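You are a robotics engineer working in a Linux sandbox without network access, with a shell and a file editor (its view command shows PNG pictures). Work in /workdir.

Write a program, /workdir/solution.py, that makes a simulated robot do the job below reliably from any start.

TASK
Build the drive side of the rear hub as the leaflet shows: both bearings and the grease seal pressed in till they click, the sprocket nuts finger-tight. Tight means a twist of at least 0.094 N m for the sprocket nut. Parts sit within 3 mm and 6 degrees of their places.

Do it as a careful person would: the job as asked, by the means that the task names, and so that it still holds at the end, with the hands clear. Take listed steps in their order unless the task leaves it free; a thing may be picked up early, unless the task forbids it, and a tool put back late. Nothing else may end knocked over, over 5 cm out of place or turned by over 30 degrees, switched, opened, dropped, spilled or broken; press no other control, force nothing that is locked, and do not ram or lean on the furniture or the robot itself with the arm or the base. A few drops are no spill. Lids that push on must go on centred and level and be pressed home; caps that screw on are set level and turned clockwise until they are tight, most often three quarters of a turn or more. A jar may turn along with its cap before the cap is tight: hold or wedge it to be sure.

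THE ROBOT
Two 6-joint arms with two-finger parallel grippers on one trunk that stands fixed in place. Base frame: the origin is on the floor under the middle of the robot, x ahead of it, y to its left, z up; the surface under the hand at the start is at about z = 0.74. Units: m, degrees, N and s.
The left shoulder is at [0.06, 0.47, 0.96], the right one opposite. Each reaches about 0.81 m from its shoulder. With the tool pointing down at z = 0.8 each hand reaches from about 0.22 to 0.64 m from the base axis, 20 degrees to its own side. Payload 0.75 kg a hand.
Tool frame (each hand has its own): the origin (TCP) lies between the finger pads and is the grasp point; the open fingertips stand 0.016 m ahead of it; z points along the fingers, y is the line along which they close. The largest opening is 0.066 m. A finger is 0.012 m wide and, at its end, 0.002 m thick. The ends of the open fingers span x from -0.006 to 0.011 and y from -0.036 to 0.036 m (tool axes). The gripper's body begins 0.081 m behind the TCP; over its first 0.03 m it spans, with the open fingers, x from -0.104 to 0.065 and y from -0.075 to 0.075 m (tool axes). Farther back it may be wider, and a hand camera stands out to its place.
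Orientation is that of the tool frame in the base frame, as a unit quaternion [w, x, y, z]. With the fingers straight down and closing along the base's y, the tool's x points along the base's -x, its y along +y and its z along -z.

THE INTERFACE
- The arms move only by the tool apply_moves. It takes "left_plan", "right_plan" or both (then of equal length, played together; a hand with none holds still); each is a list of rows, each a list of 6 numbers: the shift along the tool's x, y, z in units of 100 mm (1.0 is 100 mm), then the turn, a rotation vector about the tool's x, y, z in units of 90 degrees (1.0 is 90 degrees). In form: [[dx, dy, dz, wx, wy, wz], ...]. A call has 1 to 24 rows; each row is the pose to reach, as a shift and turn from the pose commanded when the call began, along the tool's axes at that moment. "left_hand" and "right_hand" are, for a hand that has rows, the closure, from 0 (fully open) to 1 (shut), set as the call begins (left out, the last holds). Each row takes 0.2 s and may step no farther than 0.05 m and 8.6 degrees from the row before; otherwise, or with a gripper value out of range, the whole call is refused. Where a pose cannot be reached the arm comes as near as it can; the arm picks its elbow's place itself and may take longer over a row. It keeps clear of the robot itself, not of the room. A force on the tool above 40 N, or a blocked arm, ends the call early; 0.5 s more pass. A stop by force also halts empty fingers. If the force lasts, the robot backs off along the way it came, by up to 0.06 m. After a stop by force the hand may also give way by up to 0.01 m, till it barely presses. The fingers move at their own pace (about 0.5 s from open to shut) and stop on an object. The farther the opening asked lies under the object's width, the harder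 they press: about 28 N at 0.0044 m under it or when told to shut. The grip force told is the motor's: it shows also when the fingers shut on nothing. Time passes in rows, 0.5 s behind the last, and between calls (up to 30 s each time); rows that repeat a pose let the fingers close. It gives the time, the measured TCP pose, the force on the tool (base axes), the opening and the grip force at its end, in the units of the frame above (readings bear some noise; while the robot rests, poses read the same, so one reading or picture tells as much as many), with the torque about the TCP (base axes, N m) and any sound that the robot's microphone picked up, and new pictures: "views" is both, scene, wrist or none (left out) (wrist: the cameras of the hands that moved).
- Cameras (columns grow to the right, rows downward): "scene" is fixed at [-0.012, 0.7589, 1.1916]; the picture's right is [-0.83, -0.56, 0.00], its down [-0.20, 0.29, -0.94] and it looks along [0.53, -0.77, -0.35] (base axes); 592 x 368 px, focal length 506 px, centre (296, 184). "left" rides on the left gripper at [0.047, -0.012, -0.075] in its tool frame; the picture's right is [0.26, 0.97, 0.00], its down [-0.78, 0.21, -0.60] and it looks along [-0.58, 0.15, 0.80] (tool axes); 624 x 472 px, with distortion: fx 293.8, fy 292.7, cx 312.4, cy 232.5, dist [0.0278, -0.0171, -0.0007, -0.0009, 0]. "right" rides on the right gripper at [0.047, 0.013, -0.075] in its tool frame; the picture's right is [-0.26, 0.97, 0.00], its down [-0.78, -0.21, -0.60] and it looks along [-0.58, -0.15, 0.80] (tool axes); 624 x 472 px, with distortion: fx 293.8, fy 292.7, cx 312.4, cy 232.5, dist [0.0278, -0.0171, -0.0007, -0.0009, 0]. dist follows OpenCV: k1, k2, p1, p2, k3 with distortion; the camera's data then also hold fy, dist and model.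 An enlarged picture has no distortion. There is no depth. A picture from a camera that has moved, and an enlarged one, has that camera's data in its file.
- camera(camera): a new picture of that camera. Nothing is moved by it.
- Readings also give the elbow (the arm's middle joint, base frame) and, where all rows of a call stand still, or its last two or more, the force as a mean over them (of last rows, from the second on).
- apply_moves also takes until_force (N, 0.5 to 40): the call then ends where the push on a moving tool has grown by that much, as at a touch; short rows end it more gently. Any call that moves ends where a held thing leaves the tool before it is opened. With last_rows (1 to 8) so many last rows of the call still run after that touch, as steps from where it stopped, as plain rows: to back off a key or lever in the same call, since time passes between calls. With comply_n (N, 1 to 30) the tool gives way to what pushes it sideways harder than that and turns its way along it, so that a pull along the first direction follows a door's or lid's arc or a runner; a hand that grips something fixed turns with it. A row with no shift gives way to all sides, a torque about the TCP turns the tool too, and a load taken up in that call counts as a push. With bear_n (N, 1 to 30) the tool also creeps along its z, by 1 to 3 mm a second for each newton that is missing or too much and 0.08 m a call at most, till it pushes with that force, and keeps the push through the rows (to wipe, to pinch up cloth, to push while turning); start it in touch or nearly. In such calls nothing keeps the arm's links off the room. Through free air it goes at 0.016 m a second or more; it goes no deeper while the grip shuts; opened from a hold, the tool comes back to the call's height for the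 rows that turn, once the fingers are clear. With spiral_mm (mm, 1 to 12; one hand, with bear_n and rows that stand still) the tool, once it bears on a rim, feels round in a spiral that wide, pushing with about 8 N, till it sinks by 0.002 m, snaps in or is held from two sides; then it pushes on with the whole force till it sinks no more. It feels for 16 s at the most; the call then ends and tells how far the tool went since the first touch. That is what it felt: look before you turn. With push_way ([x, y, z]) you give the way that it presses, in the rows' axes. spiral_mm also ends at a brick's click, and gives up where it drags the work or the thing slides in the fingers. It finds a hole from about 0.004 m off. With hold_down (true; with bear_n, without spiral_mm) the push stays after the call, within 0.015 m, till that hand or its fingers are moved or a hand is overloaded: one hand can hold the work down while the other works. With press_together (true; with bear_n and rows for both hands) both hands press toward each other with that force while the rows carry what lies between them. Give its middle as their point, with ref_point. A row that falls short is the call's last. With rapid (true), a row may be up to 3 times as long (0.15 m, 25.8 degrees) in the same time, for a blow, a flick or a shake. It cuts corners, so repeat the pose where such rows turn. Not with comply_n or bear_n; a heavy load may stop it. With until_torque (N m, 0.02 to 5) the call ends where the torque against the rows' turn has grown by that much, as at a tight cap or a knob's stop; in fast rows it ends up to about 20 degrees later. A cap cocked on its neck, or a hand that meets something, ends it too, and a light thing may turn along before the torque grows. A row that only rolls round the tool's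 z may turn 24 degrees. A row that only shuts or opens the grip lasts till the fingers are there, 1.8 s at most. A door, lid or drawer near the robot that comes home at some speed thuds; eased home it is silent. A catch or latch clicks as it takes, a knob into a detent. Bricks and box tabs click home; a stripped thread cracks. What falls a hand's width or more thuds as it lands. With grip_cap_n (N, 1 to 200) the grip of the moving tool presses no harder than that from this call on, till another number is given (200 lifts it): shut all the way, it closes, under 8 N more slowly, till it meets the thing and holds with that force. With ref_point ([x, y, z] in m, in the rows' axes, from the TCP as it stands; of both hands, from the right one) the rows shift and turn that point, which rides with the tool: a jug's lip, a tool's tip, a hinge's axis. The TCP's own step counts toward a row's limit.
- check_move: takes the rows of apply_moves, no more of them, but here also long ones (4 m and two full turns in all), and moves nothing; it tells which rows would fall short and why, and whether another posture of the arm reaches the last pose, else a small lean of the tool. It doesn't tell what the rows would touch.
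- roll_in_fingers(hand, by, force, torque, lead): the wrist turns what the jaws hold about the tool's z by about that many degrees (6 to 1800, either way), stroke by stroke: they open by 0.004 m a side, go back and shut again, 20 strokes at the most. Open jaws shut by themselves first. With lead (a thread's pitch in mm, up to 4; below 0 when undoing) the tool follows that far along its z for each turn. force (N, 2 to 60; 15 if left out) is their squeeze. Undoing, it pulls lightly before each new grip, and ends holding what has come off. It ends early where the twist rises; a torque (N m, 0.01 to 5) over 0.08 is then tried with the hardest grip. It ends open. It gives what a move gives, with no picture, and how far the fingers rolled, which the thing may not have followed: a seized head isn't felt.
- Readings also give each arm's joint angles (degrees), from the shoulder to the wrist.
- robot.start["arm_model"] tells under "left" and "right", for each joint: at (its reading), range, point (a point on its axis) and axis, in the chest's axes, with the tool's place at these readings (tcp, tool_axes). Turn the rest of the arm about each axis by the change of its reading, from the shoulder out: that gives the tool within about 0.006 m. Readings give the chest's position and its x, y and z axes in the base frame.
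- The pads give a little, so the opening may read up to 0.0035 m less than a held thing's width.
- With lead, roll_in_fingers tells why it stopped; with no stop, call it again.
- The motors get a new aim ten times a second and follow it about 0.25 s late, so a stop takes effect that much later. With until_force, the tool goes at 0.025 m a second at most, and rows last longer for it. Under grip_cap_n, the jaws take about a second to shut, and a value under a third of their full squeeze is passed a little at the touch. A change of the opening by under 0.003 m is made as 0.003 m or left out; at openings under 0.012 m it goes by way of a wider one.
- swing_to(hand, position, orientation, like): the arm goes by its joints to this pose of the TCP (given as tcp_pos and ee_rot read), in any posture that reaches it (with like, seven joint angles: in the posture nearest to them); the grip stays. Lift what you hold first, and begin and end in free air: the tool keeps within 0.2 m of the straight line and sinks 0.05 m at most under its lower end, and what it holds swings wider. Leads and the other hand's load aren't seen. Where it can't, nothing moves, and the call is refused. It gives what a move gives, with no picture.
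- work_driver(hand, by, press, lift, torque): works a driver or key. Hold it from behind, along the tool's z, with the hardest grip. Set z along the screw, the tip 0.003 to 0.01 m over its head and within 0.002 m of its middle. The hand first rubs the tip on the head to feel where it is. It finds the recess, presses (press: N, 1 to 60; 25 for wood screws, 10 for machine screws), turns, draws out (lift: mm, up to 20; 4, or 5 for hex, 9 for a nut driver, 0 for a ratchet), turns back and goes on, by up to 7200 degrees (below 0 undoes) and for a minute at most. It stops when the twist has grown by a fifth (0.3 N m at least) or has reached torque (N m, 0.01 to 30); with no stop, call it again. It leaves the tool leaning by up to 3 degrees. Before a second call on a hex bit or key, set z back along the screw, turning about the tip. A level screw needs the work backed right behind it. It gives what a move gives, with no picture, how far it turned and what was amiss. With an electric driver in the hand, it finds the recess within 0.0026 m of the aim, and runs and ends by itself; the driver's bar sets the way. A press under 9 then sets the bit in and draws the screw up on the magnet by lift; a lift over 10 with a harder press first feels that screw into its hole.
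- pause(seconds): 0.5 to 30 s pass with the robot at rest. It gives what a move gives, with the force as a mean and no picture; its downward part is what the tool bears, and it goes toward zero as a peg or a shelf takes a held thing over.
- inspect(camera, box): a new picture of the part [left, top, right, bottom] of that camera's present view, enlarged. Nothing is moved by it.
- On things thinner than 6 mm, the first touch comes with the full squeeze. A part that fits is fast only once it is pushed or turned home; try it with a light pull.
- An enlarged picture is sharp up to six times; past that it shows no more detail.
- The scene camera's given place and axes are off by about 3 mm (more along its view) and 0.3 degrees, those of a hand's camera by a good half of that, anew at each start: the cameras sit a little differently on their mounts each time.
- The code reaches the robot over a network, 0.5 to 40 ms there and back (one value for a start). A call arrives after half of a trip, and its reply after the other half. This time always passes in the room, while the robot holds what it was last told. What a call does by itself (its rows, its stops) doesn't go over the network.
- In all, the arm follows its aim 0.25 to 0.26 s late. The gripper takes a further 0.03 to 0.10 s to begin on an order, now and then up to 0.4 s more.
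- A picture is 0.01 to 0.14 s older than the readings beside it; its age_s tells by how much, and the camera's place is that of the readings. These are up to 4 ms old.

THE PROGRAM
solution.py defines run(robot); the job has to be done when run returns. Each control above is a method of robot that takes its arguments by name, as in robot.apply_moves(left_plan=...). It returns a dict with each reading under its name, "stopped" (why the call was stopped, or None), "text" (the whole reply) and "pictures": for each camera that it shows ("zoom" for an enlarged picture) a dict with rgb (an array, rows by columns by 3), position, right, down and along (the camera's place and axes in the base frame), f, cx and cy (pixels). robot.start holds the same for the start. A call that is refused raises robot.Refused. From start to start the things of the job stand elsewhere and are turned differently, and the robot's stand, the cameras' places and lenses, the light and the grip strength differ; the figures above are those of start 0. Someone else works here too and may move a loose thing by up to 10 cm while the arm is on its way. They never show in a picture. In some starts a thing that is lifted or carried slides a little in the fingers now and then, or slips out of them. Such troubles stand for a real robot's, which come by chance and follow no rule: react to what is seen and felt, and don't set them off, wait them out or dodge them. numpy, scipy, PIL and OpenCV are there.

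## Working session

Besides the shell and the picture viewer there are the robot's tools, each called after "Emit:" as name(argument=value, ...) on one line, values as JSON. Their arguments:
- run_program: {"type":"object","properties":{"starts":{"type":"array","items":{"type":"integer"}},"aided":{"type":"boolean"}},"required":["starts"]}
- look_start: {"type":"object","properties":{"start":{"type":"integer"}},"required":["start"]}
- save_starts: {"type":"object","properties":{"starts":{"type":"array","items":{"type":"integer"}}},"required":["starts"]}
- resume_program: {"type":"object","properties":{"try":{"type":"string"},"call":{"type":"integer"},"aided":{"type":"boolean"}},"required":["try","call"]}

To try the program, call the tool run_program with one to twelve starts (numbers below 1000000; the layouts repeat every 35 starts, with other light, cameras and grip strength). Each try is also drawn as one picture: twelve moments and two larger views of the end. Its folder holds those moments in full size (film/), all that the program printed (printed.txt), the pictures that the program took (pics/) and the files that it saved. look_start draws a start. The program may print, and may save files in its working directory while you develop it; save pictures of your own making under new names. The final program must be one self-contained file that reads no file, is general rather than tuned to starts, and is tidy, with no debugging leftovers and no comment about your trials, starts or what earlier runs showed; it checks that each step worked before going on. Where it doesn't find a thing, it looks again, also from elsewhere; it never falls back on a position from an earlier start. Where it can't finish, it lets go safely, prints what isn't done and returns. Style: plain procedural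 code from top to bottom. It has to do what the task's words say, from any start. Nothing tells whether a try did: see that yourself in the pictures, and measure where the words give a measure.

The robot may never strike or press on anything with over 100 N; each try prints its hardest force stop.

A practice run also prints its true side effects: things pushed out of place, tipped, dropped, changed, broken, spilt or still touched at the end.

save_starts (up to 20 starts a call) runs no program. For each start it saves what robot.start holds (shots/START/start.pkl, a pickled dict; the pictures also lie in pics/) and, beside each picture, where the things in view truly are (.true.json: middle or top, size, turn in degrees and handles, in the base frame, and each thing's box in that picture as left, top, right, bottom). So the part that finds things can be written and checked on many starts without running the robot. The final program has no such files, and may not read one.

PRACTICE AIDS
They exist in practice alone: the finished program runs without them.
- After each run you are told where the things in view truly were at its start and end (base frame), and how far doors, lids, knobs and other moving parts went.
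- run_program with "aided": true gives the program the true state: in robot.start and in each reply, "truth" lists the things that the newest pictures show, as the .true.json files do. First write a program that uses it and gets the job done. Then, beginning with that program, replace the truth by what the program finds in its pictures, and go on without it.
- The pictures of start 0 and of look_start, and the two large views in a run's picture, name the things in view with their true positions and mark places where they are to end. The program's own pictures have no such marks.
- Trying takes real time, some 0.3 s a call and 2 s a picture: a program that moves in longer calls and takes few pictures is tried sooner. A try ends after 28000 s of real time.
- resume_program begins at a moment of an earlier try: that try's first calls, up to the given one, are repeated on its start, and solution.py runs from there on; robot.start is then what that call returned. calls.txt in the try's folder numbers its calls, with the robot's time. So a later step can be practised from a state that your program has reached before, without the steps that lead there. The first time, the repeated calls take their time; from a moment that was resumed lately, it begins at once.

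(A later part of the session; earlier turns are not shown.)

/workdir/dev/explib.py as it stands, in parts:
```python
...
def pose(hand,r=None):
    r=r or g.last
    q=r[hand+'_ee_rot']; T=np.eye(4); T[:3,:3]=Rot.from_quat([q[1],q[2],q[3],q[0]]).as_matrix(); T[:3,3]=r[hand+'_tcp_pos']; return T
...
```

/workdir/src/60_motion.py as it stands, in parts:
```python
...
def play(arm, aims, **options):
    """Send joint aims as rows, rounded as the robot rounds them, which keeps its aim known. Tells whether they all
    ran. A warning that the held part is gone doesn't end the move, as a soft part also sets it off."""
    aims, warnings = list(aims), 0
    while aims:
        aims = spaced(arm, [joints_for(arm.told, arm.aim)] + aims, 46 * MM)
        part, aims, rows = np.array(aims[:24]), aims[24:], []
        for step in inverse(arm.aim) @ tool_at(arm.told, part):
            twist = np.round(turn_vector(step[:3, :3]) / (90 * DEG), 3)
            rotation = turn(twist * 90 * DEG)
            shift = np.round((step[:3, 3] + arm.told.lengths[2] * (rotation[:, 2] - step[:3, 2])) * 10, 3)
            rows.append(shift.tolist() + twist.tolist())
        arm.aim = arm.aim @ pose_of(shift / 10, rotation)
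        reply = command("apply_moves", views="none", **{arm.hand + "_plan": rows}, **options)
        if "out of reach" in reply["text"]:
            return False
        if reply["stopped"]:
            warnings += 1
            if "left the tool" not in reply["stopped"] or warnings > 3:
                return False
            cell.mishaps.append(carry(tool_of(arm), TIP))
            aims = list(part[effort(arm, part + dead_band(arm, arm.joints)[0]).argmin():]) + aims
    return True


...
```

Emit:
run_program(starts=[44,53,45,52,42,37,38,41,46,40,48,54], aided=true)

```text
start 44: the program ran to its end; ended at 1358 s after 817 calls; force stops 0; side effects: none; picture: runs/069_start44/film.png
truly, at the start (base frame, m): distance tube middle [0.589, 0.349, 0.772], turned -174.0 degrees; sealing ring middle [0.6, 0.4, 0.765], turned -90.0 degrees; cush rubber middle [0.566, 0.239, 0.759], turned -152.0 degrees; cush rubber middle [0.495, 0.312, 0.759], turned -90.0 degrees; cush rubber middle [0.495, 0.374, 0.759], turned -90.0 degrees; cush rubber middle [0.316, 0.383, 0.754], turned 8.0 degrees; flanged sleeve middle [0.463, 0.436, 0.756], turned -53.0 degrees; sprocket carrier middle [0.575, -0.085, 0.769], turned -90.0 degrees; axle collar middle [0.357, 0.157, 0.759], turned -146.0 degrees; rear sprocket middle [0.423, -0.17, 0.762], turned -90.0 degrees; hub bearing middle [0.633, 0.277, 0.755], turned 76.0 degrees; carrier bearing middle [0.61, -0.215, 0.755], turned -90.0 degrees; grease seal middle [0.549, -0.225, 0.753], turned 158.0 degrees; sprocket nut middle [0.665, 0.112, 0.746], turned -133.0 degrees; sprocket nut middle [0.371, -0.008, 0.754], turned 67.0 degrees; sprocket nut middle [0.327, 0.091, 0.746], turned -137.0 degrees
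truly, at the end (base frame, m): distance tube middle [0.589, 0.349, 0.772], turned -174.0 degrees; sealing ring middle [0.6, 0.4, 0.765], turned -90.0 degrees; cush rubber middle [0.566, 0.239, 0.759], turned -152.0 degrees; cush rubber middle [0.495, 0.312, 0.759], turned -90.0 degrees; cush rubber middle [0.495, 0.374, 0.759], turned -90.0 degrees; cush rubber middle [0.316, 0.383, 0.754], turned 8.0 degrees; sprocket carrier middle [0.53, 0.101, 0.837], turned -90.0 degrees; axle collar middle [0.357, 0.157, 0.759], turned -146.0 degrees; rear sprocket middle [0.386, 0.29, 0.752], turned -91.0 degrees; hub bearing middle [0.633, 0.277, 0.755], turned 76.0 degrees; carrier bearing middle [0.61, -0.215, 0.755], turned -90.0 degrees; grease seal middle [0.549, -0.225, 0.753], turned 158.0 degrees; sprocket nut middle [0.398, 0.068, 0.754], turned 180.0 degrees; sprocket nut middle [0.351, 0.057, 0.754], turned -5.0 degrees; bearing driver middle [0.39, 0.4, 0.78], turned -90.0 degrees; rear hub middle [0.53, 0.101, 0.813], turned -90.0 degrees
real 2742 cpu 470 mem 338 done 2 | FAILED sprocket sim 0 real 2741 call 817

start 53: the program ran to its end; ended at 933 s after 439 calls; force stops 0; side effects: none; picture: runs/069_start53/film.png
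truly, at the start (base frame, m): distance tube middle [0.316, 0.002, 0.772], turned -128.0 degrees; sealing ring middle [0.55, 0.25, 0.765], turned -90.0 degrees; cush rubber middle [0.445, 0.1, 0.759], turned -90.0 degrees; cush rubber middle [0.41, 0.154, 0.759], turned 83.0 degrees; cush rubber middle [0.445, 0.224, 0.759], turned -90.0 degrees; cush rubber middle [0.442, 0.314, 0.759], turned 95.0 degrees; flanged sleeve middle [0.35, 0.052, 0.756], turned 108.0 degrees; sprocket carrier middle [0.542, -0.27, 0.769], turned -91.0 degrees; axle collar middle [0.272, 0.17, 0.752], turned 91.0 degrees; rear sprocket middle [0.373, -0.32, 0.762], turned -90.0 degrees; hub bearing middle [0.58, 0.203, 0.755], turned -113.0 degrees; carrier bearing middle [0.589, -0.462, 0.746], turned -173.0 degrees; grease seal middle [0.324, -0.374, 0.753], turned -102.0 degrees; sprocket nut middle [0.297, 0.057, 0.754], turned 53.0 degrees; sprocket nut middle [0.306, -0.065, 0.754], turned -14.0 degrees; sprocket nut middle [0.317, -0.034, 0.754], turned -168.0 degrees
truly, at the end (base frame, m): distance tube middle [0.316, 0.002, 0.772], turned -128.0 degrees; sealing ring middle [0.55, 0.25, 0.765], turned -90.0 degrees; cush rubber middle [0.445, 0.1, 0.759], turned -90.0 degrees; cush rubber middle [0.41, 0.154, 0.759], turned 83.0 degrees; cush rubber middle [0.445, 0.224, 0.759], turned -90.0 degrees; cush rubber middle [0.442, 0.314, 0.759], turned 95.0 degrees; flanged sleeve middle [0.48, -0.05, 0.829], turned 103.0 degrees; sprocket carrier middle [0.48, -0.049, 0.837], turned 0.0 degrees; axle collar middle [0.272, 0.17, 0.752], turned 91.0 degrees; rear sprocket middle [0.563, -0.218, 0.752], turned -93.0 degrees; hub bearing middle [0.58, 0.203, 0.755], turned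 -113.0 degrees; carrier bearing middle [0.589, -0.462, 0.746], turned -173.0 degrees; grease seal middle [0.324, -0.374, 0.753], turned -102.0 degrees; sprocket nut middle [0.297, 0.057, 0.754], turned 53.0 degrees; sprocket nut middle [0.306, -0.065, 0.754], turned -14.0 degrees; sprocket nut middle [0.317, -0.034, 0.754], turned -168.0 degrees
real 2257 cpu 409 mem 334 done 2 | FAILED sprocket sim 0 real 2257 call 439

start 45: the program ran to its end; ended at 1503 s after 909 calls; force stops 1, the hardest at 40 N; side effects: none; picture: runs/069_start45/film.png
truly, at the start (base frame, m): distance tube middle [0.321, 0.227, 0.772], turned -16.0 degrees; sealing ring middle [0.55, 0.45, 0.765], turned -90.0 degrees; cush rubber middle [0.327, 0.318, 0.759], turned 151.0 degrees; cush rubber middle [0.384, 0.374, 0.759], turned 180.0 degrees; cush rubber middle [0.612, 0.214, 0.754], turned 178.0 degrees; cush rubber middle [0.445, 0.486, 0.759], turned -90.0 degrees; flanged sleeve middle [0.41, 0.442, 0.756], turned 37.0 degrees; sprocket carrier middle [0.555, -0.041, 0.769], turned -50.0 degrees; axle collar middle [0.297, 0.384, 0.759], turned -89.0 degrees; rear sprocket middle [0.373, -0.12, 0.762], turned -90.0 degrees; hub bearing middle [0.555, 0.397, 0.755], turned 65.0 degrees; carrier bearing middle [0.56, -0.165, 0.755], turned -90.0 degrees; grease seal middle [0.485, -0.165, 0.753], turned -90.0 degrees; sprocket nut middle [0.381, 0.508, 0.754], turned -30.0 degrees; sprocket nut middle [0.554, 0.334, 0.754], turned 153.0 degrees; sprocket nut middle [0.312, 0.181, 0.754], turned 12.0 degrees
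truly, at the end (base frame, m): distance tube middle [0.478, 0.151, 0.798], turned -53.0 degrees; sealing ring middle [0.551, 0.241, 0.758], turned -17.0 degrees; cush rubber middle [0.327, 0.318, 0.759], turned 151.0 degrees; cush rubber middle [0.384, 0.374, 0.759], turned 180.0 degrees; cush rubber middle [0.345, 0.008, 0.759], turned -122.0 degrees; cush rubber middle [0.521, 0.152, 0.819], turned 0.0 degrees; sprocket carrier middle [0.555, -0.041, 0.769], turned -50.0 degrees; axle collar middle [0.297, 0.384, 0.759], turned -89.0 degrees; rear sprocket middle [0.373, -0.12, 0.762], turned -90.0 degrees; hub bearing middle [0.478, 0.151, 0.828], turned 164.0 degrees; carrier bearing middle [0.56, -0.165, 0.755], turned -90.0 degrees; grease seal middle [0.485, -0.165, 0.753], turned -90.0 degrees; sprocket nut middle [0.381, 0.508, 0.754], turned -30.0 degrees; sprocket nut middle [0.554, 0.334, 0.754], turned 153.0 degrees; sprocket nut middle [0.31, 0.182, 0.754], turned 10.0 degrees; sprocket nut middle [0.363, 0.081, 0.754], turned 96.0 degrees
real 2842 cpu 431 mem 335 done 3 | FAILED sleeve sim 0 real 2842 call 909

start 52: the program ran to its end; ended at 1521 s after 877 calls; force stops 1, the hardest at 40 N; side effects: none; picture: runs/069_start52/film.png
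truly, at the start (base frame, m): distance tube middle [0.731, 0.411, 0.75], turned -89.0 degrees; sealing ring middle [0.65, 0.35, 0.765], turned -90.0 degrees; cush rubber middle [0.545, 0.2, 0.759], turned -90.0 degrees; cush rubber middle [0.545, 0.262, 0.759], turned -90.0 degrees; cush rubber middle [0.454, 0.277, 0.759], turned -69.0 degrees; cush rubber middle [0.545, 0.386, 0.759], turned -90.0 degrees; flanged sleeve middle [0.481, 0.205, 0.756], turned 172.0 degrees; sprocket carrier middle [0.625, -0.135, 0.769], turned -90.0 degrees; axle collar middle [0.721, 0.269, 0.752], turned -89.0 degrees; rear sprocket middle [0.473, -0.22, 0.762], turned -90.0 degrees; hub bearing middle [0.384, 0.201, 0.753], turned 128.0 degrees; carrier bearing middle [0.659, -0.251, 0.755], turned 72.0 degrees; grease seal middle [0.516, -0.37, 0.744], turned 48.0 degrees; sprocket nut middle [0.671, 0.227, 0.754], turned -32.0 degrees; sprocket nut middle [0.626, 0.201, 0.754], turned 92.0 degrees; sprocket nut middle [0.404, 0.089, 0.754], turned -151.0 degrees
truly, at the end (base frame, m): cush rubber middle [0.545, 0.2, 0.759], turned -90.0 degrees; cush rubber middle [0.545, 0.262, 0.759], turned -90.0 degrees; cush rubber middle [0.545, 0.386, 0.759], turned -90.0 degrees; flanged sleeve middle [0.581, 0.05, 0.829], turned 82.0 degrees; sprocket carrier middle [0.581, 0.049, 0.837], turned 4.0 degrees; axle collar middle [0.721, 0.269, 0.752], turned -89.0 degrees; rear sprocket middle [0.581, 0.049, 0.842], turned 4.0 degrees; carrier bearing middle [0.659, -0.251, 0.755], turned 72.0 degrees; grease seal middle [0.516, -0.37, 0.744], turned 48.0 degrees; sprocket nut middle [0.671, 0.227, 0.754], turned -32.0 degrees; sprocket nut middle [0.577, 0.099, 0.85], turned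 -36.0 degrees; rear hub middle [0.581, 0.05, 0.813], turned -90.0 degrees; hub job board middle [0.545, 0.05, 0.754], turned -90.0 degrees; leaflet middle [0.845, 0.065, 0.873], turned -90.0 degrees
real 3275 cpu 262 mem 345 done 5 | DONE nut sim 1521 real 3275 call 877

start 42: the program ran to its end; ended at 1761 s after 1149 calls; force stops 9, the hardest at 48 N; side effects: hub body is still touched; picture: runs/069_start42/film.png
truly, at the start (base frame, m): distance tube middle [0.5, 0.465, 0.772], turned -2.0 degrees; sealing ring middle [0.65, 0.45, 0.765], turned -90.0 degrees; cush rubber middle [0.565, 0.293, 0.759], turned -106.0 degrees; cush rubber middle [0.379, 0.268, 0.755], turned -3.0 degrees; cush rubber middle [0.587, 0.487, 0.759], turned -5.0 degrees; cush rubber middle [0.429, 0.511, 0.759], turned 68.0 degrees; flanged sleeve middle [0.428, 0.185, 0.756], turned 43.0 degrees; sprocket carrier middle [0.625, -0.035, 0.769], turned -90.0 degrees; axle collar middle [0.452, 0.278, 0.759], turned 133.0 degrees; rear sprocket middle [0.473, -0.12, 0.762], turned -90.0 degrees; hub bearing middle [0.659, 0.32, 0.755], turned -179.0 degrees; carrier bearing middle [0.5, -0.004, 0.755], turned 46.0 degrees; grease seal middle [0.618, -0.174, 0.753], turned -74.0 degrees; sprocket nut middle [0.456, 0.053, 0.754], turned -148.0 degrees; sprocket nut middle [0.396, 0.375, 0.754], turned 81.0 degrees; sprocket nut middle [0.532, 0.417, 0.754], turned 24.0 degrees
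truly, at the end (base frame, m): distance tube middle [0.501, 0.464, 0.772], turned -2.0 degrees; sealing ring middle [0.651, 0.449, 0.765], turned -90.0 degrees; cush rubber middle [0.566, 0.292, 0.759], turned -106.0 degrees; cush rubber middle [0.379, 0.268, 0.754], turned 0.0 degrees; cush rubber middle [0.588, 0.486, 0.759], turned -5.0 degrees; cush rubber middle [0.43, 0.51, 0.759], turned 68.0 degrees; flanged sleeve middle [0.58, 0.15, 0.829], turned 68.0 degrees; sprocket carrier middle [0.58, 0.151, 0.837], turned 174.0 degrees; axle collar middle [0.453, 0.277, 0.759], turned 133.0 degrees; rear sprocket middle [0.58, 0.151, 0.842], turned -96.0 degrees; hub bearing middle [0.66, 0.319, 0.755], turned -179.0 degrees; carrier bearing middle [0.421, 0.198, 0.755], turned 61.0 degrees; grease seal middle [0.619, -0.175, 0.753], turned -74.0 degrees; sprocket nut middle [0.575, 0.101, 0.85], turned 130.0 degrees; sprocket nut middle [0.455, 0.135, 0.754], turned 166.0 degrees; rear hub middle [0.58, 0.15, 0.813], turned -90.0 degrees
real 3565 cpu 292 mem 333 done 4 | DONE nut sim 1761 real 3565 call 1149

start 37: the program ran to its end; ended at 2232 s after 1360 calls; force stops 4, the hardest at 40 N; side effects: none; picture: runs/069_start37/film.png
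truly, at the start (base frame, m): distance tube middle [0.691, 0.291, 0.75], turned -88.0 degrees; sealing ring middle [0.6, 0.4, 0.765], turned -90.0 degrees; cush rubber middle [0.584, 0.318, 0.759], turned 45.0 degrees; cush rubber middle [0.495, 0.312, 0.759], turned -90.0 degrees; cush rubber middle [0.464, 0.408, 0.759], turned 140.0 degrees; cush rubber middle [0.391, 0.247, 0.759], turned 111.0 degrees; flanged sleeve middle [0.388, 0.34, 0.756], turned -111.0 degrees; sprocket carrier middle [0.59, -0.124, 0.769], turned -79.0 degrees; axle collar middle [0.672, 0.335, 0.752], turned 91.0 degrees; rear sprocket middle [0.423, -0.17, 0.762], turned -90.0 degrees; hub bearing middle [0.329, 0.164, 0.751], turned 109.0 degrees; carrier bearing middle [0.545, -0.24, 0.755], turned 54.0 degrees; grease seal middle [0.475, -0.237, 0.753], turned -82.0 degrees; sprocket nut middle [0.533, 0.44, 0.754], turned -140.0 degrees; sprocket nut middle [0.508, 0.346, 0.754], turned -84.0 degrees; sprocket nut middle [0.41, 0.132, 0.754], turned -91.0 degrees
truly, at the end (base frame, m): distance tube middle [0.691, 0.291, 0.75], turned -88.0 degrees; sealing ring middle [0.6, 0.4, 0.765], turned -90.0 degrees; cush rubber middle [0.584, 0.318, 0.759], turned 45.0 degrees; cush rubber middle [0.495, 0.312, 0.759], turned -90.0 degrees; cush rubber middle [0.464, 0.408, 0.759], turned 140.0 degrees; cush rubber middle [0.391, 0.247, 0.759], turned 111.0 degrees; sprocket carrier middle [0.531, 0.099, 0.837], turned 88.0 degrees; axle collar middle [0.531, 0.099, 0.846], turned -160.0 degrees; rear sprocket middle [0.531, 0.099, 0.842], turned 178.0 degrees; hub bearing middle [0.329, 0.164, 0.751], turned 109.0 degrees; grease seal middle [0.531, 0.099, 0.853], turned 57.0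 degrees; sprocket nut middle [0.545, 0.303, 0.754], turned -138.0 degrees; sprocket nut middle [0.508, 0.346, 0.754], turned -84.0 degrees; sprocket nut middle [0.41, 0.132, 0.754], turned -91.0 degrees; sprocket nut middle [0.481, 0.101, 0.85], turned 141.0 degrees; rear hub middle [0.531, 0.099, 0.813], turned -90.0 degrees
real 3823 cpu 564 mem 335 done 6 | DONE nut sim 2232 real 3823 call 1360

start 38: the program ran to its end; ended at 2737 s after 2376 calls; force stops 0; side effects: none; picture: runs/069_start38/film.png
truly, at the start (base frame, m): distance tube middle [0.302, 0.354, 0.75], turned 90.0 degrees; sealing ring middle [0.6, 0.4, 0.765], turned -90.0 degrees; cush rubber middle [0.523, 0.251, 0.759], turned 118.0 degrees; cush rubber middle [0.396, 0.462, 0.759], turned 77.0 degrees; cush rubber middle [0.495, 0.374, 0.759], turned -90.0 degrees; cush rubber middle [0.495, 0.436, 0.759], turned -90.0 degrees; flanged sleeve middle [0.332, 0.221, 0.752], turned -94.0 degrees; sprocket carrier middle [0.578, -0.065, 0.769], turned 91.0 degrees; axle collar middle [0.424, 0.267, 0.759], turned -155.0 degrees; rear sprocket middle [0.423, -0.17, 0.762], turned -90.0 degrees; hub bearing middle [0.639, 0.281, 0.755], turned 86.0 degrees; carrier bearing middle [0.664, -0.209, 0.751], turned 165.0 degrees; grease seal middle [0.472, -0.084, 0.753], turned 173.0 degrees; sprocket nut middle [0.343, 0.023, 0.754], turned -16.0 degrees; sprocket nut middle [0.425, -0.007, 0.754], turned 8.0 degrees; sprocket nut middle [0.4, 0.183, 0.754], turned 146.0 degrees
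truly, at the end (base frame, m): distance tube middle [0.302, 0.354, 0.75], turned 90.0 degrees; sealing ring middle [0.598, 0.403, 0.765], turned -90.0 degrees; cush rubber middle [0.521, 0.254, 0.759], turned 119.0 degrees; cush rubber middle [0.394, 0.465, 0.759], turned 77.0 degrees; cush rubber middle [0.493, 0.377, 0.759], turned -90.0 degrees; cush rubber middle [0.493, 0.439, 0.759], turned -90.0 degrees; flanged sleeve middle [0.527, 0.107, 0.829], turned 82.0 degrees; sprocket carrier middle [0.527, 0.108, 0.837], turned -179.0 degrees; axle collar middle [0.422, 0.27, 0.759], turned -155.0 degrees; rear sprocket middle [0.422, -0.167, 0.762], turned -90.0 degrees; hub bearing middle [0.637, 0.284, 0.755], turned 86.0 degrees; grease seal middle [0.527, 0.108, 0.841], turned -119.0 degrees; sprocket nut middle [0.509, -0.126, 0.754], turned -36.0 degrees; sprocket nut middle [0.498, -0.042, 0.754], turned -159.0 degrees; sprocket nut middle [0.398, 0.186, 0.754], turned 146.0 degrees; sprocket nut middle [0.393, 0.136, 0.754], turned -168.0 degrees
real 4532 cpu 496 mem 338 done 2 | FAILED seal sim 0 real 4532 call 2376

start 41: the program ran to its end; ended at 1998 s after 1484 calls; force stops 7, the hardest at 40 N; side effects: none; picture: runs/069_start41/film.png
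truly, at the start (base frame, m): distance tube middle [0.589, 0.118, 0.772], turned 14.0 degrees; sealing ring middle [0.55, 0.3, 0.765], turned -90.0 degrees; cush rubber middle [0.291, 0.099, 0.759], turned -119.0 degrees; cush rubber middle [0.445, 0.212, 0.759], turned -90.0 degrees; cush rubber middle [0.466, 0.324, 0.759], turned 172.0 degrees; cush rubber middle [0.474, 0.14, 0.759], turned 175.0 degrees; flanged sleeve middle [0.293, 0.02, 0.756], turned -19.0 degrees; sprocket carrier middle [0.542, -0.168, 0.769], turned 92.0 degrees; axle collar middle [0.4, 0.161, 0.759], turned -18.0 degrees; rear sprocket middle [0.373, -0.27, 0.762], turned -90.0 degrees; hub bearing middle [0.546, 0.347, 0.755], turned -77.0 degrees; carrier bearing middle [0.514, -0.34, 0.755], turned -149.0 degrees; grease seal middle [0.319, -0.214, 0.753], turned -105.0 degrees; sprocket nut middle [0.318, 0.235, 0.754], turned 137.0 degrees; sprocket nut middle [0.568, 0.151, 0.754], turned -13.0 degrees; sprocket nut middle [0.354, 0.121, 0.754], turned 151.0 degrees
truly, at the end (base frame, m): cush rubber middle [0.292, 0.099, 0.759], turned -119.0 degrees; cush rubber middle [0.466, 0.324, 0.759], turned 172.0 degrees; flanged sleeve middle [0.481, 0.001, 0.829], turned -37.0 degrees; sprocket carrier middle [0.482, 0.001, 0.837], turned 86.0 degrees; axle collar middle [0.434, 0.122, 0.761], turned -161.0 degrees; rear sprocket middle [0.482, 0.001, 0.842], turned 87.0 degrees; carrier bearing middle [0.482, 0.001, 0.843], turned 125.0 degrees; grease seal middle [0.482, 0.001, 0.853], turned -174.0 degrees; sprocket nut middle [0.355, 0.121, 0.754], turned 151.0 degrees; sprocket nut middle [0.479, -0.049, 0.85], turned -48.0 degrees; rear hub middle [0.481, 0.001, 0.813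], turned -90.0 degrees; hub job board middle [0.446, 0.0, 0.754], turned -90.0 degrees; leaflet middle [0.757, -0.001, 0.873], turned -86.0 degrees; bearing driver middle [0.341, 0.3, 0.78], turned -90.0 degrees
real 3843 cpu 448 mem 346 done 7 | DONE nut sim 1998 real 3843 call 1484

start 46: the program ran to its end; ended at 2135 s after 1250 calls; force stops 0; side effects: none; picture: runs/069_start46/film.png
truly, at the start (base frame, m): distance tube middle [0.261, 0.117, 0.75], turned -90.0 degrees; sealing ring middle [0.55, 0.4, 0.765], turned -90.0 degrees; cush rubber middle [0.467, 0.243, 0.759], turned -171.0 degrees; cush rubber middle [0.445, 0.312, 0.759], turned -90.0 degrees; cush rubber middle [0.445, 0.374, 0.759], turned -90.0 degrees; cush rubber middle [0.415, 0.44, 0.759], turned 75.0 degrees; flanged sleeve middle [0.345, 0.211, 0.756], turned 96.0 degrees; sprocket carrier middle [0.549, -0.092, 0.769], turned -92.0 degrees; axle collar middle [0.34, 0.142, 0.759], turned 128.0 degrees; rear sprocket middle [0.373, -0.17, 0.762], turned -90.0 degrees; hub bearing middle [0.4, 0.259, 0.755], turned 131.0 degrees; carrier bearing middle [0.605, -0.205, 0.753], turned -144.0 degrees; grease seal middle [0.433, -0.251, 0.753], turned 87.0 degrees; sprocket nut middle [0.348, 0.342, 0.754], turned -56.0 degrees; sprocket nut middle [0.309, 0.197, 0.754], turned 96.0 degrees; sprocket nut middle [0.339, 0.033, 0.754], turned -176.0 degrees
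truly, at the end (base frame, m): distance tube middle [0.261, 0.117, 0.75], turned -90.0 degrees; cush rubber middle [0.464, 0.24, 0.759], turned -162.0 degrees; cush rubber middle [0.446, 0.314, 0.759], turned -88.0 degrees; cush rubber middle [0.445, 0.374, 0.759], turned -90.0 degrees; cush rubber middle [0.415, 0.44, 0.759], turned 75.0 degrees; sprocket carrier middle [0.479, 0.1, 0.837], turned 178.0 degrees; axle collar middle [0.479, 0.1, 0.859], turned -69.0 degrees; rear sprocket middle [0.479, 0.1, 0.842], turned -93.0 degrees; hub bearing middle [0.4, 0.259, 0.755], turned 132.0 degrees; carrier bearing middle [0.479, 0.1, 0.843], turned -103.0 degrees; grease seal middle [0.435, -0.191, 0.753], turned 89.0 degrees; sprocket nut middle [0.348, 0.342, 0.754], turned -56.0 degrees; sprocket nut middle [0.309, 0.197, 0.754], turned 96.0 degrees; sprocket nut middle [0.481, 0.15, 0.85], turned -175.0 degrees; sprocket nut middle [0.296, 0.231, 0.754], turned 121.0 degrees; rear hub middle [0.48, 0.1, 0.813], turned -90.0 degrees
real 3742 cpu 631 mem 354 done 6 | DONE nut sim 2135 real 3742 call 1250

start 40: the program ran to its end; ended at 2048 s after 830 calls; force stops 0; side effects: none; picture: runs/069_start40/film.png
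truly, at the start (base frame, m): distance tube middle [0.638, 0.154, 0.772], turned -176.0 degrees; sealing ring middle [0.65, 0.3, 0.765], turned -90.0 degrees; cush rubber middle [0.504, 0.162, 0.759], turned -27.0 degrees; cush rubber middle [0.47, -0.119, 0.759], turned 91.0 degrees; cush rubber middle [0.551, 0.325, 0.759], turned 139.0 degrees; cush rubber middle [0.381, 0.268, 0.756], turned -7.0 degrees; flanged sleeve middle [0.455, -0.034, 0.756], turned -157.0 degrees; sprocket carrier middle [0.644, -0.193, 0.769], turned 29.0 degrees; axle collar middle [0.379, 0.063, 0.754], turned -83.0 degrees; rear sprocket middle [0.473, -0.27, 0.762], turned -90.0 degrees; hub bearing middle [0.706, 0.27, 0.753], turned 62.0 degrees; carrier bearing middle [0.66, -0.315, 0.755], turned -90.0 degrees; grease seal middle [0.557, -0.325, 0.753], turned 154.0 degrees; sprocket nut middle [0.67, 0.131, 0.754], turned -163.0 degrees; sprocket nut middle [0.453, 0.186, 0.754], turned -25.0 degrees; sprocket nut middle [0.393, 0.133, 0.754], turned 10.0 degrees
truly, at the end (base frame, m): distance tube middle [0.62, 0.001, 0.819], turned 18.0 degrees; sealing ring middle [0.65, 0.3, 0.765], turned -90.0 degrees; cush rubber middle [0.581, 0.041, 0.838], turned 86.0 degrees; cush rubber middle [0.535, -0.001, 0.819], turned -179.0 degrees; cush rubber middle [0.551, 0.325, 0.759], turned 139.0 degrees; cush rubber middle [0.379, 0.269, 0.755], turned -5.0 degrees; flanged sleeve middle [0.455, -0.034, 0.756], turned -157.0 degrees; sprocket carrier middle [0.644, -0.193, 0.769], turned 29.0 degrees; axle collar middle [0.379, 0.063, 0.754], turned -83.0 degrees; rear sprocket middle [0.473, -0.27, 0.762], turned -90.0 degrees; hub bearing middle [0.58, 0.0, 0.828], turned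 -15.0 degrees; grease seal middle [0.557, -0.325, 0.753], turned 154.0 degrees; sprocket nut middle [0.67, 0.131, 0.754], turned -163.0 degrees; sprocket nut middle [0.453, 0.186, 0.754], turned -25.0 degrees; sprocket nut middle [0.393, 0.133, 0.754], turned 10.0 degrees; sprocket nut middle [0.367, 0.019, 0.745], turned -52.0 degrees
real 3758 cpu 1009 mem 334 done 2 | DONE rubber sim 0 real 3758 call 830

start 48: the program ran to its end; ended at 1902 s after 986 calls; force stops 0; side effects: none; picture: runs/069_start48/film.png
truly, at the start (base frame, m): distance tube middle [0.378, 0.374, 0.772], turned -67.0 degrees; sealing ring middle [0.55, 0.5, 0.765], turned -90.0 degrees; cush rubber middle [0.276, 0.36, 0.756], turned 141.0 degrees; cush rubber middle [0.552, 0.399, 0.759], turned -2.0 degrees; cush rubber middle [0.469, 0.422, 0.759], turned -24.0 degrees; cush rubber middle [0.51, 0.56, 0.759], turned 80.0 degrees; flanged sleeve middle [0.284, 0.124, 0.753], turned 49.0 degrees; sprocket carrier middle [0.525, 0.015, 0.769], turned -90.0 degrees; axle collar middle [0.408, 0.545, 0.759], turned 60.0 degrees; rear sprocket middle [0.373, -0.07, 0.762], turned -90.0 degrees; hub bearing middle [0.584, 0.559, 0.755], turned 98.0 degrees; carrier bearing middle [0.506, -0.091, 0.755], turned 104.0 degrees; grease seal middle [0.474, -0.237, 0.744], turned 92.0 degrees; sprocket nut middle [0.423, 0.36, 0.754], turned 101.0 degrees; sprocket nut middle [0.377, 0.444, 0.754], turned 146.0 degrees; sprocket nut middle [0.53, 0.333, 0.754], turned -79.0 degrees
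truly, at the end (base frame, m): distance tube middle [0.48, 0.2, 0.798], turned 160.0 degrees; sealing ring middle [0.48, 0.2, 0.83], turned 85.0 degrees; cush rubber middle [0.435, 0.201, 0.819], turned 179.0 degrees; cush rubber middle [0.436, 0.337, 0.765], turned 175.0 degrees; cush rubber middle [0.502, 0.34, 0.759], turned -24.0 degrees; cush rubber middle [0.51, 0.56, 0.759], turned 80.0 degrees; sprocket carrier middle [0.525, 0.015, 0.769], turned -90.0 degrees; axle collar middle [0.408, 0.545, 0.759], turned 60.0 degrees; rear sprocket middle [0.373, -0.07, 0.762], turned -90.0 degrees; hub bearing middle [0.556, 0.349, 0.755], turned 94.0 degrees; carrier bearing middle [0.506, -0.091, 0.755], turned 104.0 degrees; grease seal middle [0.474, -0.237, 0.744], turned 92.0 degrees; sprocket nut middle [0.423, 0.36, 0.754], turned 101.0 degrees; sprocket nut middle [0.377, 0.444, 0.754], turned 146.0 degrees; sprocket nut middle [0.539, 0.33, 0.754], turned -83.0 degrees; sprocket nut middle [0.438, 0.068, 0.754], turned -54.0 degrees
real 3683 cpu 876 mem 333 done 3 | DONE O-ring sim 0 real 3683 call 986

start 54: the program ran to its end; ended at 5938 s after 2292 calls; force stops 12, the hardest at 42 N; side effects: hub body was pushed out of place; picture: runs/069_start54/film.png
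truly, at the start (base frame, m): distance tube middle [0.648, 0.116, 0.772], turned -57.0 degrees; sealing ring middle [0.6, 0.25, 0.765], turned -90.0 degrees; cush rubber middle [0.589, 0.196, 0.759], turned 91.0 degrees; cush rubber middle [0.529, 0.127, 0.759], turned 175.0 degrees; cush rubber middle [0.461, 0.108, 0.759], turned -92.0 degrees; cush rubber middle [0.461, 0.231, 0.759], turned -170.0 degrees; flanged sleeve middle [0.46, 0.308, 0.756], turned -172.0 degrees; sprocket carrier middle [0.575, -0.235, 0.769], turned -90.0 degrees; axle collar middle [0.319, -0.019, 0.752], turned -89.0 degrees; rear sprocket middle [0.423, -0.32, 0.762], turned -90.0 degrees; hub bearing middle [0.341, 0.098, 0.755], turned -14.0 degrees; carrier bearing middle [0.621, -0.396, 0.755], turned -59.0 degrees; grease seal middle [0.473, -0.189, 0.753], turned 31.0 degrees; sprocket nut middle [0.422, 0.168, 0.754], turned 176.0 degrees; sprocket nut middle [0.602, 0.1, 0.754], turned -106.0 degrees; sprocket nut middle [0.386, -0.01, 0.754], turned 1.0 degrees
truly, at the end (base frame, m): sealing ring middle [0.602, 0.24, 0.763], turned -91.0 degrees; cush rubber middle [0.529, -0.004, 0.763], turned 84.0 degrees; cush rubber middle [0.468, -0.09, 0.823], turned 154.0 degrees; cush rubber middle [0.452, 0.098, 0.759], turned 22.0 degrees; cush rubber middle [0.525, -0.001, 0.784], turned 84.0 degrees; flanged sleeve middle [0.527, -0.05, 0.84], turned 97.0 degrees; sprocket carrier middle [0.612, -0.27, 0.769], turned -79.0 degrees; axle collar middle [0.319, -0.019, 0.752], turned -89.0 degrees; rear sprocket middle [0.423, -0.319, 0.762], turned -90.0 degrees; hub bearing middle [0.509, -0.109, 0.832], turned -54.0 degrees; carrier bearing middle [0.621, -0.396,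 0.755], turned -59.0 degrees; grease seal middle [0.471, -0.188, 0.753], turned 30.0 degrees; sprocket nut middle [0.422, 0.169, 0.754], turned 176.0 degrees; sprocket nut middle [0.602, 0.1, 0.754], turned -106.0 degrees; sprocket nut middle [0.386, -0.009, 0.754], turned 1.0 degrees; sprocket nut middle [0.388, 0.035, 0.754], turned 110.0 degrees
real 7925 cpu 3221 mem 335 done 4 | FAILED rubber sim 0 real 7925 call 2292
```

```bash
cd /workdir/runs; f(){ grep -v "^     at\|^   in \|^   rise\|^   nut \|^sprocket \[\|^carrier \[" 069_start$1/log.txt | sed 's/apply_moves //; s/; the commanded pose.*//; s/(the readings are from after the stop)//; s/sim 0 //' | cut -c1-150; }; for s in 44 53; do echo "--- $s"; f $s | head -50; done
```

```text
--- 44
   doubt nut 0.87 [-158. -108.    5.] -> nut 0.91 [-159. -108.    5.]
   doubt nut 0.86 [-203.   -9.   -2.] -> nut 0.94 [-203.   -9.   -2.]
STOCK True missing [] real 1008 call 168
== sleeve left [-67. 336.   0.] t 0 -> [ 0.  0. 86.] t 0 cost 0.2 0.2 tilt 15 15 w 16.6 rise 0
   seen sleeve 0.49 136 [  2.1  -2.    1.4  -7.3 -28.8   0.3]
   seen sleeve 0.66 310 [ 2.  -0.1 38.1  5.8 -8.5  0. ]
   pressed 7 [ 1.2 -2.6  5.7  0.  -1.  -0.4]
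   seen sleeve 0.45 119 [  0.1  -5.7  -1.5 -19.4 -18.5   0. ]
   seen sleeve 0.69 308 [  2.6  -0.2  37.3   0.9 -12.8  -0. ]
   pressed 9 [ 3.6  0.6  2.9  0.3 -1.  -0.2]
   seen sleeve 0.54 150 [  2.    2.    3.3  14.1 -20.6   0.2]
   seen sleeve 0.66 307 [  2.   -0.3  31.7   1.3 -12.4  -0. ]
   pressed 11 [ 1.3 -1.   2.2 -1.   0.1  0.4]
   seen sleeve 0.51 230 [ 3.8 -2.8  1.1 11.4 -7.1 -0.1]
   seen sleeve 0.67 307 [  2.4  -1.   36.7  -5.7 -10.7  -0.1]
   pressed 13 [ 4.8  0.   2.4  0.6 -1.1 -0.2]
   seen sleeve 0.53 151 [  1.7   1.1  -1.1   4.6 -27.1  -0.2]
   seen sleeve 0.65 307 [ 1.7  1.  37.3  8.2 -9.1  0. ]
   pressed 15 [ 5.8 -0.6  2.4  0.3 -1.8 -0.7]
   seen sleeve 0.53 151 [  0.7   2.5  -1.1  16.7 -21.7   0.2]
   seen sleeve 0.67 309 [  1.9  -0.3  37.6   1.9 -11.5  -0. ]
   pressed 17 [ 1.5 -1.4  3.4  1.2 -1.6 -1. ]
   seen sleeve 0.53 156 [  2.4  -0.7   3.3  -3.9 -25.4   0.2]
   seen sleeve 0.65 309 [  2.3  -0.3  37.6   2.3 -10.7  -0.1]
   pressed 19 [ 3.5 -0.1  2.6  1.  -1.6 -0.7]
   seen sleeve 0.43 127 [  0.3  -5.6   0.5 -21.2 -17.9   0.1]
   seen sleeve 0.69 308 [  2.3  -0.1  37.2   2.7 -10.2  -0.1]
   NOT HOME
== sleeve left [  2.  -0. 123.] t 11 -> [ 0.  0. 86.] t 0 cost 0.3 0.2 tilt 25 15 w 16.6 rise 0
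   PICK FAILED 65.8 False
   doubt sleeve 0.7 [42.  0. 71.] -> sleeve 0.69 [42.  0. 71.]
   refound ['sleeve [42.3, 0.1, 70.8] t107 0.69'] real 1368 call 345
== free sleeve [42.  0. 71.] ('left', (0.02152904260195015, 0.0)) None
   doubt sleeve 0.69 [-167. -147.   10.] -> sleeve 0.75 [-168. -146.   10.]
   refound ['sleeve [-167.6, -146.2, 9.9] t105 0.75'] real 1461 call 376
== sleeve right [-170. -140.   12.] t 105 -> [ 0.  0. 86.] t 0 cost 2.4 3.5 tilt 39 66 w 16.6 rise 0
   seen sleeve 0.94 223 [  0.1   0.1 -11.5   0.9  -1.3  -0. ]
DONE sleeve real 1532 call 405
== carrier right [  46. -185.    0.] t 0 -> [ -26. -156.    0.] t 0 cost 0.6 0.5 tilt 33 33 w 53.8 rise 0
   refound ['carrier [-25.9, -154.8, 20.2] t0 0.93'] real 1585 call 429
== carrier left [ -26. -155.    0.] t 0 -> [ 0.  0. 69.] t 0 cost 6.1 1.5 tilt 51 51 w 53.8 rise 0
   seen carrier 0.93 858 [ 0.6 -0.   0.7  0.1  0.1 -0. ]
DONE carrier real 1660 call 465
== nut left [-159. -108.    0.] t 0 -> [-132.  -32.    0.] t 0 cost 0.2 0.2 tilt 12 12 w 13.0 rise 0
   doubt nut 0.82 [-132.  -33.    5.] -> nut 0.88 [-132.  -34.    5.]
   refound ['nut [-132.2, -33.7, 5.0] t0 0.88'] real 1729 call 489
== sprocket right [-107. -270.   10.] t 0 -> [-177. -147.    0.] t 0 cost 0.2 0.2 tilt 12 12 w 44.5 rise 0
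   refound ['sprocket [-175.2, -144.7, 3.6] t0 0.90'] real 1784 call 516
== sprocket left [-175. -145.    1.] t 0 -> [ 1. -0. 91.] t 0 cost 0.8 2.8 tilt 36 36 w 44.5 rise 22
   SET DOWN FAILED 43.8
--- 53
   doubt nut 0.87 [-183.  107.    5.] -> nut 0.88 [-184.  107.    5.]
   doubt collar 0.82 [-209.  221.    3.] -> collar 0.81 [-209.  221.    3.]
   doubt nut 0.8 [-174.  -15.    5.] -> nut 0.9 [-174.  -14.    5.]
   doubt nut 0.76 [-163.   16.    5.] -> nut 0.9 [-163.   16.    5.]
STOCK True missing [] real 1164 call 136
== sleeve right [-130.  103.    0.] t 1 -> [ 0.  0. 86.] t 0 cost 0.2 0.2 tilt 16 15 w 16.6 rise 0
   seen sleeve 0.98 209 [ -0.1  -0.1 -10.9  -0.7   0.9  -0. ]
DONE sleeve real 1230 call 164
== carrier right [  62. -220.    0.] t 0 -> [ 0.  0. 69.] t 0 cost 0.2 0.2 tilt 15 15 w 53.8 rise 0
   seen carrier 0.92 932 [-0.4  0.4  0.6  0.  -0.1  0.2]
DONE carrier real 1291 call 194
== sprocket right [-107. -270.   10.] t 0 -> [-0.  0. 91.] t 0 cost 0.2 2.5 tilt 15 15 w 44.5 rise 22
  !! 206 stopped in row 12 (right hand): the held thing left the tool
   seen sprocket 0.18 340 [  0.9  -0.4   9.   -0.2 -21.5   1.9]
   seen sprocket 0.21 460 [ 0.1 -0.2  9.2 -0.4 -1.2  0. ]
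   refound ['sprocket [-5.3, -202.4, 3.0] t0 0.94'] real 1384 call 228
   NOT HOME
== free sprocket [  -5. -202.    3.] None ('right', array([1., 0., 0.]), array([ 28.,  58.,  63.,  -1.,  72., -10.]))
  dragged [([2.0, -200.0, 3.0], 0, -93.0)]
   refound ['sprocket [2.2, -201.1, 3.1] t0 0.92'] real 1443 call 241
== free sprocket [   2. -201.    3.] None ('right', array([1., 0., 0.]), array([24., 58., 64.,  9., 69., 29.]))
  dragged [([9.0, -199.0, 3.0], 0, -92.0)]
   refound ['sprocket [8.5, -199.3, 3.1] t0 0.92'] real 1516 call 254
== free sprocket [   9. -199.    3.] None ('right', array([1., 0., 0.]), array([ 22.,  49.,  82.,  18.,  44., 103.]))
  dragged [([15.0, -196.0, 3.0], 0, -93.0)]
   refound ['sprocket [15.2, -196.7, 3.0] t0 0.94'] real 1585 call 268
== free sprocket [  15. -197.    3.] None ('right', array([-0.8, -0.6,  0. ]), array([ 29.,  61.,  58.,  -6.,  74., -31.]))
  dragged [([12.0, -199.0, 3.0], 0, -93.0)]
   refound ['sprocket [12.0, -199.5, 3.1] t0 0.94'] real 1643 call 284
== free sprocket [  12. -199.    3.] None ('right', array([1., 0., 0.]), array([21., 54., 72., 17., 57., 69.]))
  dragged [([20.0, -197.0, 3.0], 0, -92.0)]
   refound ['sprocket [19.9, -197.3, 3.1] t0 0.95'] real 1699 call 298
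== free sprocket [  20. -197.    3.] None ('right', array([1., 0., 0.]), array([ 23.,  48.,  83.,  13.,  38., 131.]))
  dragged [([33.0, -194.0, 3.0], 0, -93.0)]
   refound ['sprocket [32.5, -194.7, 3.0] t0 0.94'] real 1773 call 312
== free sprocket [  32. -195.    3.] None ('right', array([1., 0., 0.]), array([  29.,   50.,   80.,  -10.,   39., -146.]))
  dragged [([50.0, -192.0, 3.0], 0, -92.0)]
   refound ['sprocket [49.7, -191.7, 3.1] t0 0.95'] real 1832 call 326
== free sprocket [  50. -192.    3.] None ('right', array([1., 0., 0.]), array([  30.,   55.,   70.,  -14.,   48., -120.]))
  dragged [([67.0, -190.0, 3.0], 0, -91.0)]
   refound ['sprocket [67.2, -190.6, 3.1] t0 0.97'] real 1882 call 341
== free sprocket [  67. -191.    3.] None ('right', array([1., 0., 0.]), array([ 21.,  57.,  66.,  14.,  49., 118.]))
  dragged [([78.0, -186.0, 3.0], 0, -92.0)]
   refound ['sprocket [77.8, -186.7, 3.1] t0 0.92'] real 1940 call 355
== free sprocket [  78. -187.    3.] None ('right', array([1., 0., 0.]), array([ 23.,  57.,  66.,   8.,  45., 147.]))
  dragged [([92.0, -183.0, 3.0], 0, -93.0)]
   refound ['sprocket [92.1, -183.2, 3.1] t0 0.93'] real 1992 call 368
== free sprocket [  92. -183.    3.] None ('right', array([-0.2,  1. ,  0. ]), array([  28.,   61.,   57.,  -12.,   54., -130.]))
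  dragged [([93.0, -180.0, 3.0], 0, -94.0)]
   refound ['sprocket [93.1, -180.4, 3.2] t0 0.94'] real 2046 call 382
```

```bash
cd /workdir/runs; cat > ../dev/lg.sh <<'E'
#!/bin/bash
grep -v "^     at\|^   in \|^   rise\|^   nut \|^sprocket \[\|^carrier \[\|doubt\|^   twist\|^STOCK\|^   pressed\|^   centre" /workdir/runs/$1/log.txt | sed 's/apply_moves //; s/; the commanded pose.*//; s/(the readings are from after the stop)//; s/sim [0-9]* //; s/real [0-9]* //; s/ tilt [0-9]* [0-9]* w.*//; s/stopped in row [0-9]* //; s/the force on the tool passed its limit at/FORCE/; s/the held thing left the tool/LEFT/; s/  */ /g; s/\. / /g; s/\.\]/]/g; s/\[ /[/g; s/array//g; s/.0,/,/g' | cut -c1-${2:-130}
E
sed -i 's| s/.0,/,/g||' ../dev/lg.sh; chmod +x ../dev/lg.sh; L=../dev/lg.sh; echo --44; $L 069_start44 | sed -n '/SET DOWN FAILED/,$p' | head -14; echo --45;  $L 069_start45 | head -70
```

```text
--44
 SET DOWN FAILED 43.8
 refound ['sprocket [-154.3, 161.0, 3.1] t0 0.97'] call 612
== free sprocket [-154 161 3] None ('left', ([1., 0., 0]), ([-39., 40., 100., 15., 46., 62]))
 dragged [([-151.0, 161.0, 3.0], 0, -91.0)]
 refound ['sprocket [-149.9, 160.0, 3.2] t0 0.98'] call 627
== free sprocket [-150 160 3] None ('left', ([0.5, 0.9, 0 ]), ([-36., 43., 93., 6., 55., 31]))
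 dragged [([-149.0, 165.0, 3.0], 0, -91.0)]
 refound ['sprocket [-146.8, 163.1, 3.1] t0 0.97'] call 640
== free sprocket [-147 163 3] None ('left', ([1., 0., 0]), ([-38., 36., 108., 21., 31., 105]))
 dragged [([-131.0, 165.0, 3.0], 0, -90.0)]
 refound ['sprocket [-129.9, 163.9, 3.1] t0 0.97'] call 653
== free sprocket [-130 164 3] None ('left', ([-0.8, -0.6, 0 ]), ([-24., 38., 103., -25., 36., -84]))
 dragged [([-134.0, 163.0, 3.0], 0, -90.0)]
 refound ['sprocket [-131.8, 161.7, 3.1] t0 0.98', 'rubber [-33.2, 211.2, 10.0] t0 0.95'] call 671
--45
== free rubber [133 64 5] ('left', (0.05416934145983196, 0.0)) None
 refound ['rubber [-135.5, -142.8, 10.0] t0 0.95'] call 157
== rubber left [-35 337 0] t 0 -> [44 0 61] t 0 cost 0.3 2.0
 seen rubber 0.85 387 [-0.5 0.6 0.9 0.1 -0.2 0 ]
DONE rubber call 188
== tube left [-159 77 0] t 0 -> [0 0 26] t 0 cost 0.2 3.2
 !! 199 heard: thud
 DROP tube 202 14/24 at [-74 25 204] truth [([-153.0, 6.0, 10.0], 90, -148.0)]
 seen tube 0.53 213 [0.7 -2.4 69.4 4.5 4.7 0 ]
 seen tube 0.77 182 [-4.7 -2.2 28.5 -9.1 9.3 0 ]
 NOT HOME
== tube left [-5 -2 55] t 13 -> [0 0 26] t 0 cost 0.3 3.4
 PICK FAILED 12.3 True
 !! 227 (left hand): FORCE 40 N 
 refound ['tube [-151.4, 6.4, 9.7] t90 0.92'] call 255
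== tube left [-139 -13 10] t 90 -> [0 0 26] t 0 cost 1.4 6.8
 seen tube 0.87 77 [0.6 -1.6 1.6 -2.8 -1.1 0 ]
DONE tube call 300
== hub bearing left [74 248 0] t 0 -> [0 0 74] t 0 cost 0.2 1.2
 !! 312 heard: thud
 DROP hub bearing 315 18/32 at [51 121 180] truth [([53.0, 121.0, 6.0], 0, 170.0)]
 seen hub bearing 0.77 442 [0.9 -3.9 42.4 6.9 3 0.1]
 seen hub bearing 0.74 417 [0.2 1 11.7 19.3 -2.4 0.1]
 NOT HOME
== hub bearing left [0 1 86] t 19 -> [0 0 74] t 0 cost 0.3 1.3
 PICK FAILED 65.9 False
 refound ['hub bearing [55.0, 120.4, 6.1] t0 0.94'] call 348
== hub bearing left [55 120 0] t 0 -> [0 0 74] t 0 cost 0.2 1.2
 PICK FAILED 65.9 False
 refound ['hub bearing [10.0, 192.4, 6.1] t0 0.96'] call 353
== hub bearing left [10 192 0] t 0 -> [0 0 74] t 0 cost 0.2 1.2
 seen hub bearing 0.97 339 [0.1 0.4 1.9 0.3 0.1 -0 ]
 !! 397 heard: snap
 seen hub bearing 1.0 335 [0.1 0.1 0.5 0 -0.1 -0 ]
DONE hub bearing call 402
== O-ring left [70 300 14] t 1 -> [0 0 80] t 0 cost 1.9 2.1
 DROP O-ring 422 11/14 at [30 74 175] truth [([70.0, 91.0, 9.0], 163, -17.0)]
 seen O-ring 0.69 172 [-3.9 1.8 8.7 -14.4 -30.5 0.6]
 seen O-ring 0.79 146 [1.6 2.3 5.8 -15.2 11.6 -0.1]
 seen O-ring 0.79 150 [-1.6 1.1 5.9 0.3 -0.6 0.2]
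 seen O-ring 0.75 138 [0.9 -0.9 5.1 -0.4 7.7 -0 ]
 seen O-ring 0.78 148 [1.3 1.9 5.7 -4.4 6 0 ]
 seen O-ring 0.71 138 [-0.6 -0.9 4.9 0.1 -7.2 0 ]
 seen O-ring 0.76 153 [-2.9 -0.2 7.4 9 -12.2 0.1]
 seen O-ring 0.76 156 [1 -1.3 6.2 0.3 0.3 -0 ]
 NOT HOME
== O-ring left [1 -1 86] t 0 -> [0 0 80] t 0 cost 1.0 1.6
 PICK FAILED 12.0 False
 refound [] call 639
FAILED O-ring call 715
== sleeve left [-71 292 0] t 0 -> [0 0 86] t 0 cost 0.2 0.2
 DROP sleeve 730 29/35 at [8 54 176] truth [([2.0, 41.0, 67.0], 180, 45.0)]
 seen sleeve 0.44 235 [0.9 0.5 2.9 -2.4 4.3 0 ]
 seen sleeve 0.41 204 [0.5 0.2 3.8 0.8 -2.4 -0 ]
 refound [] call 829
 NOT HOME
FAILED sleeve call 909
```

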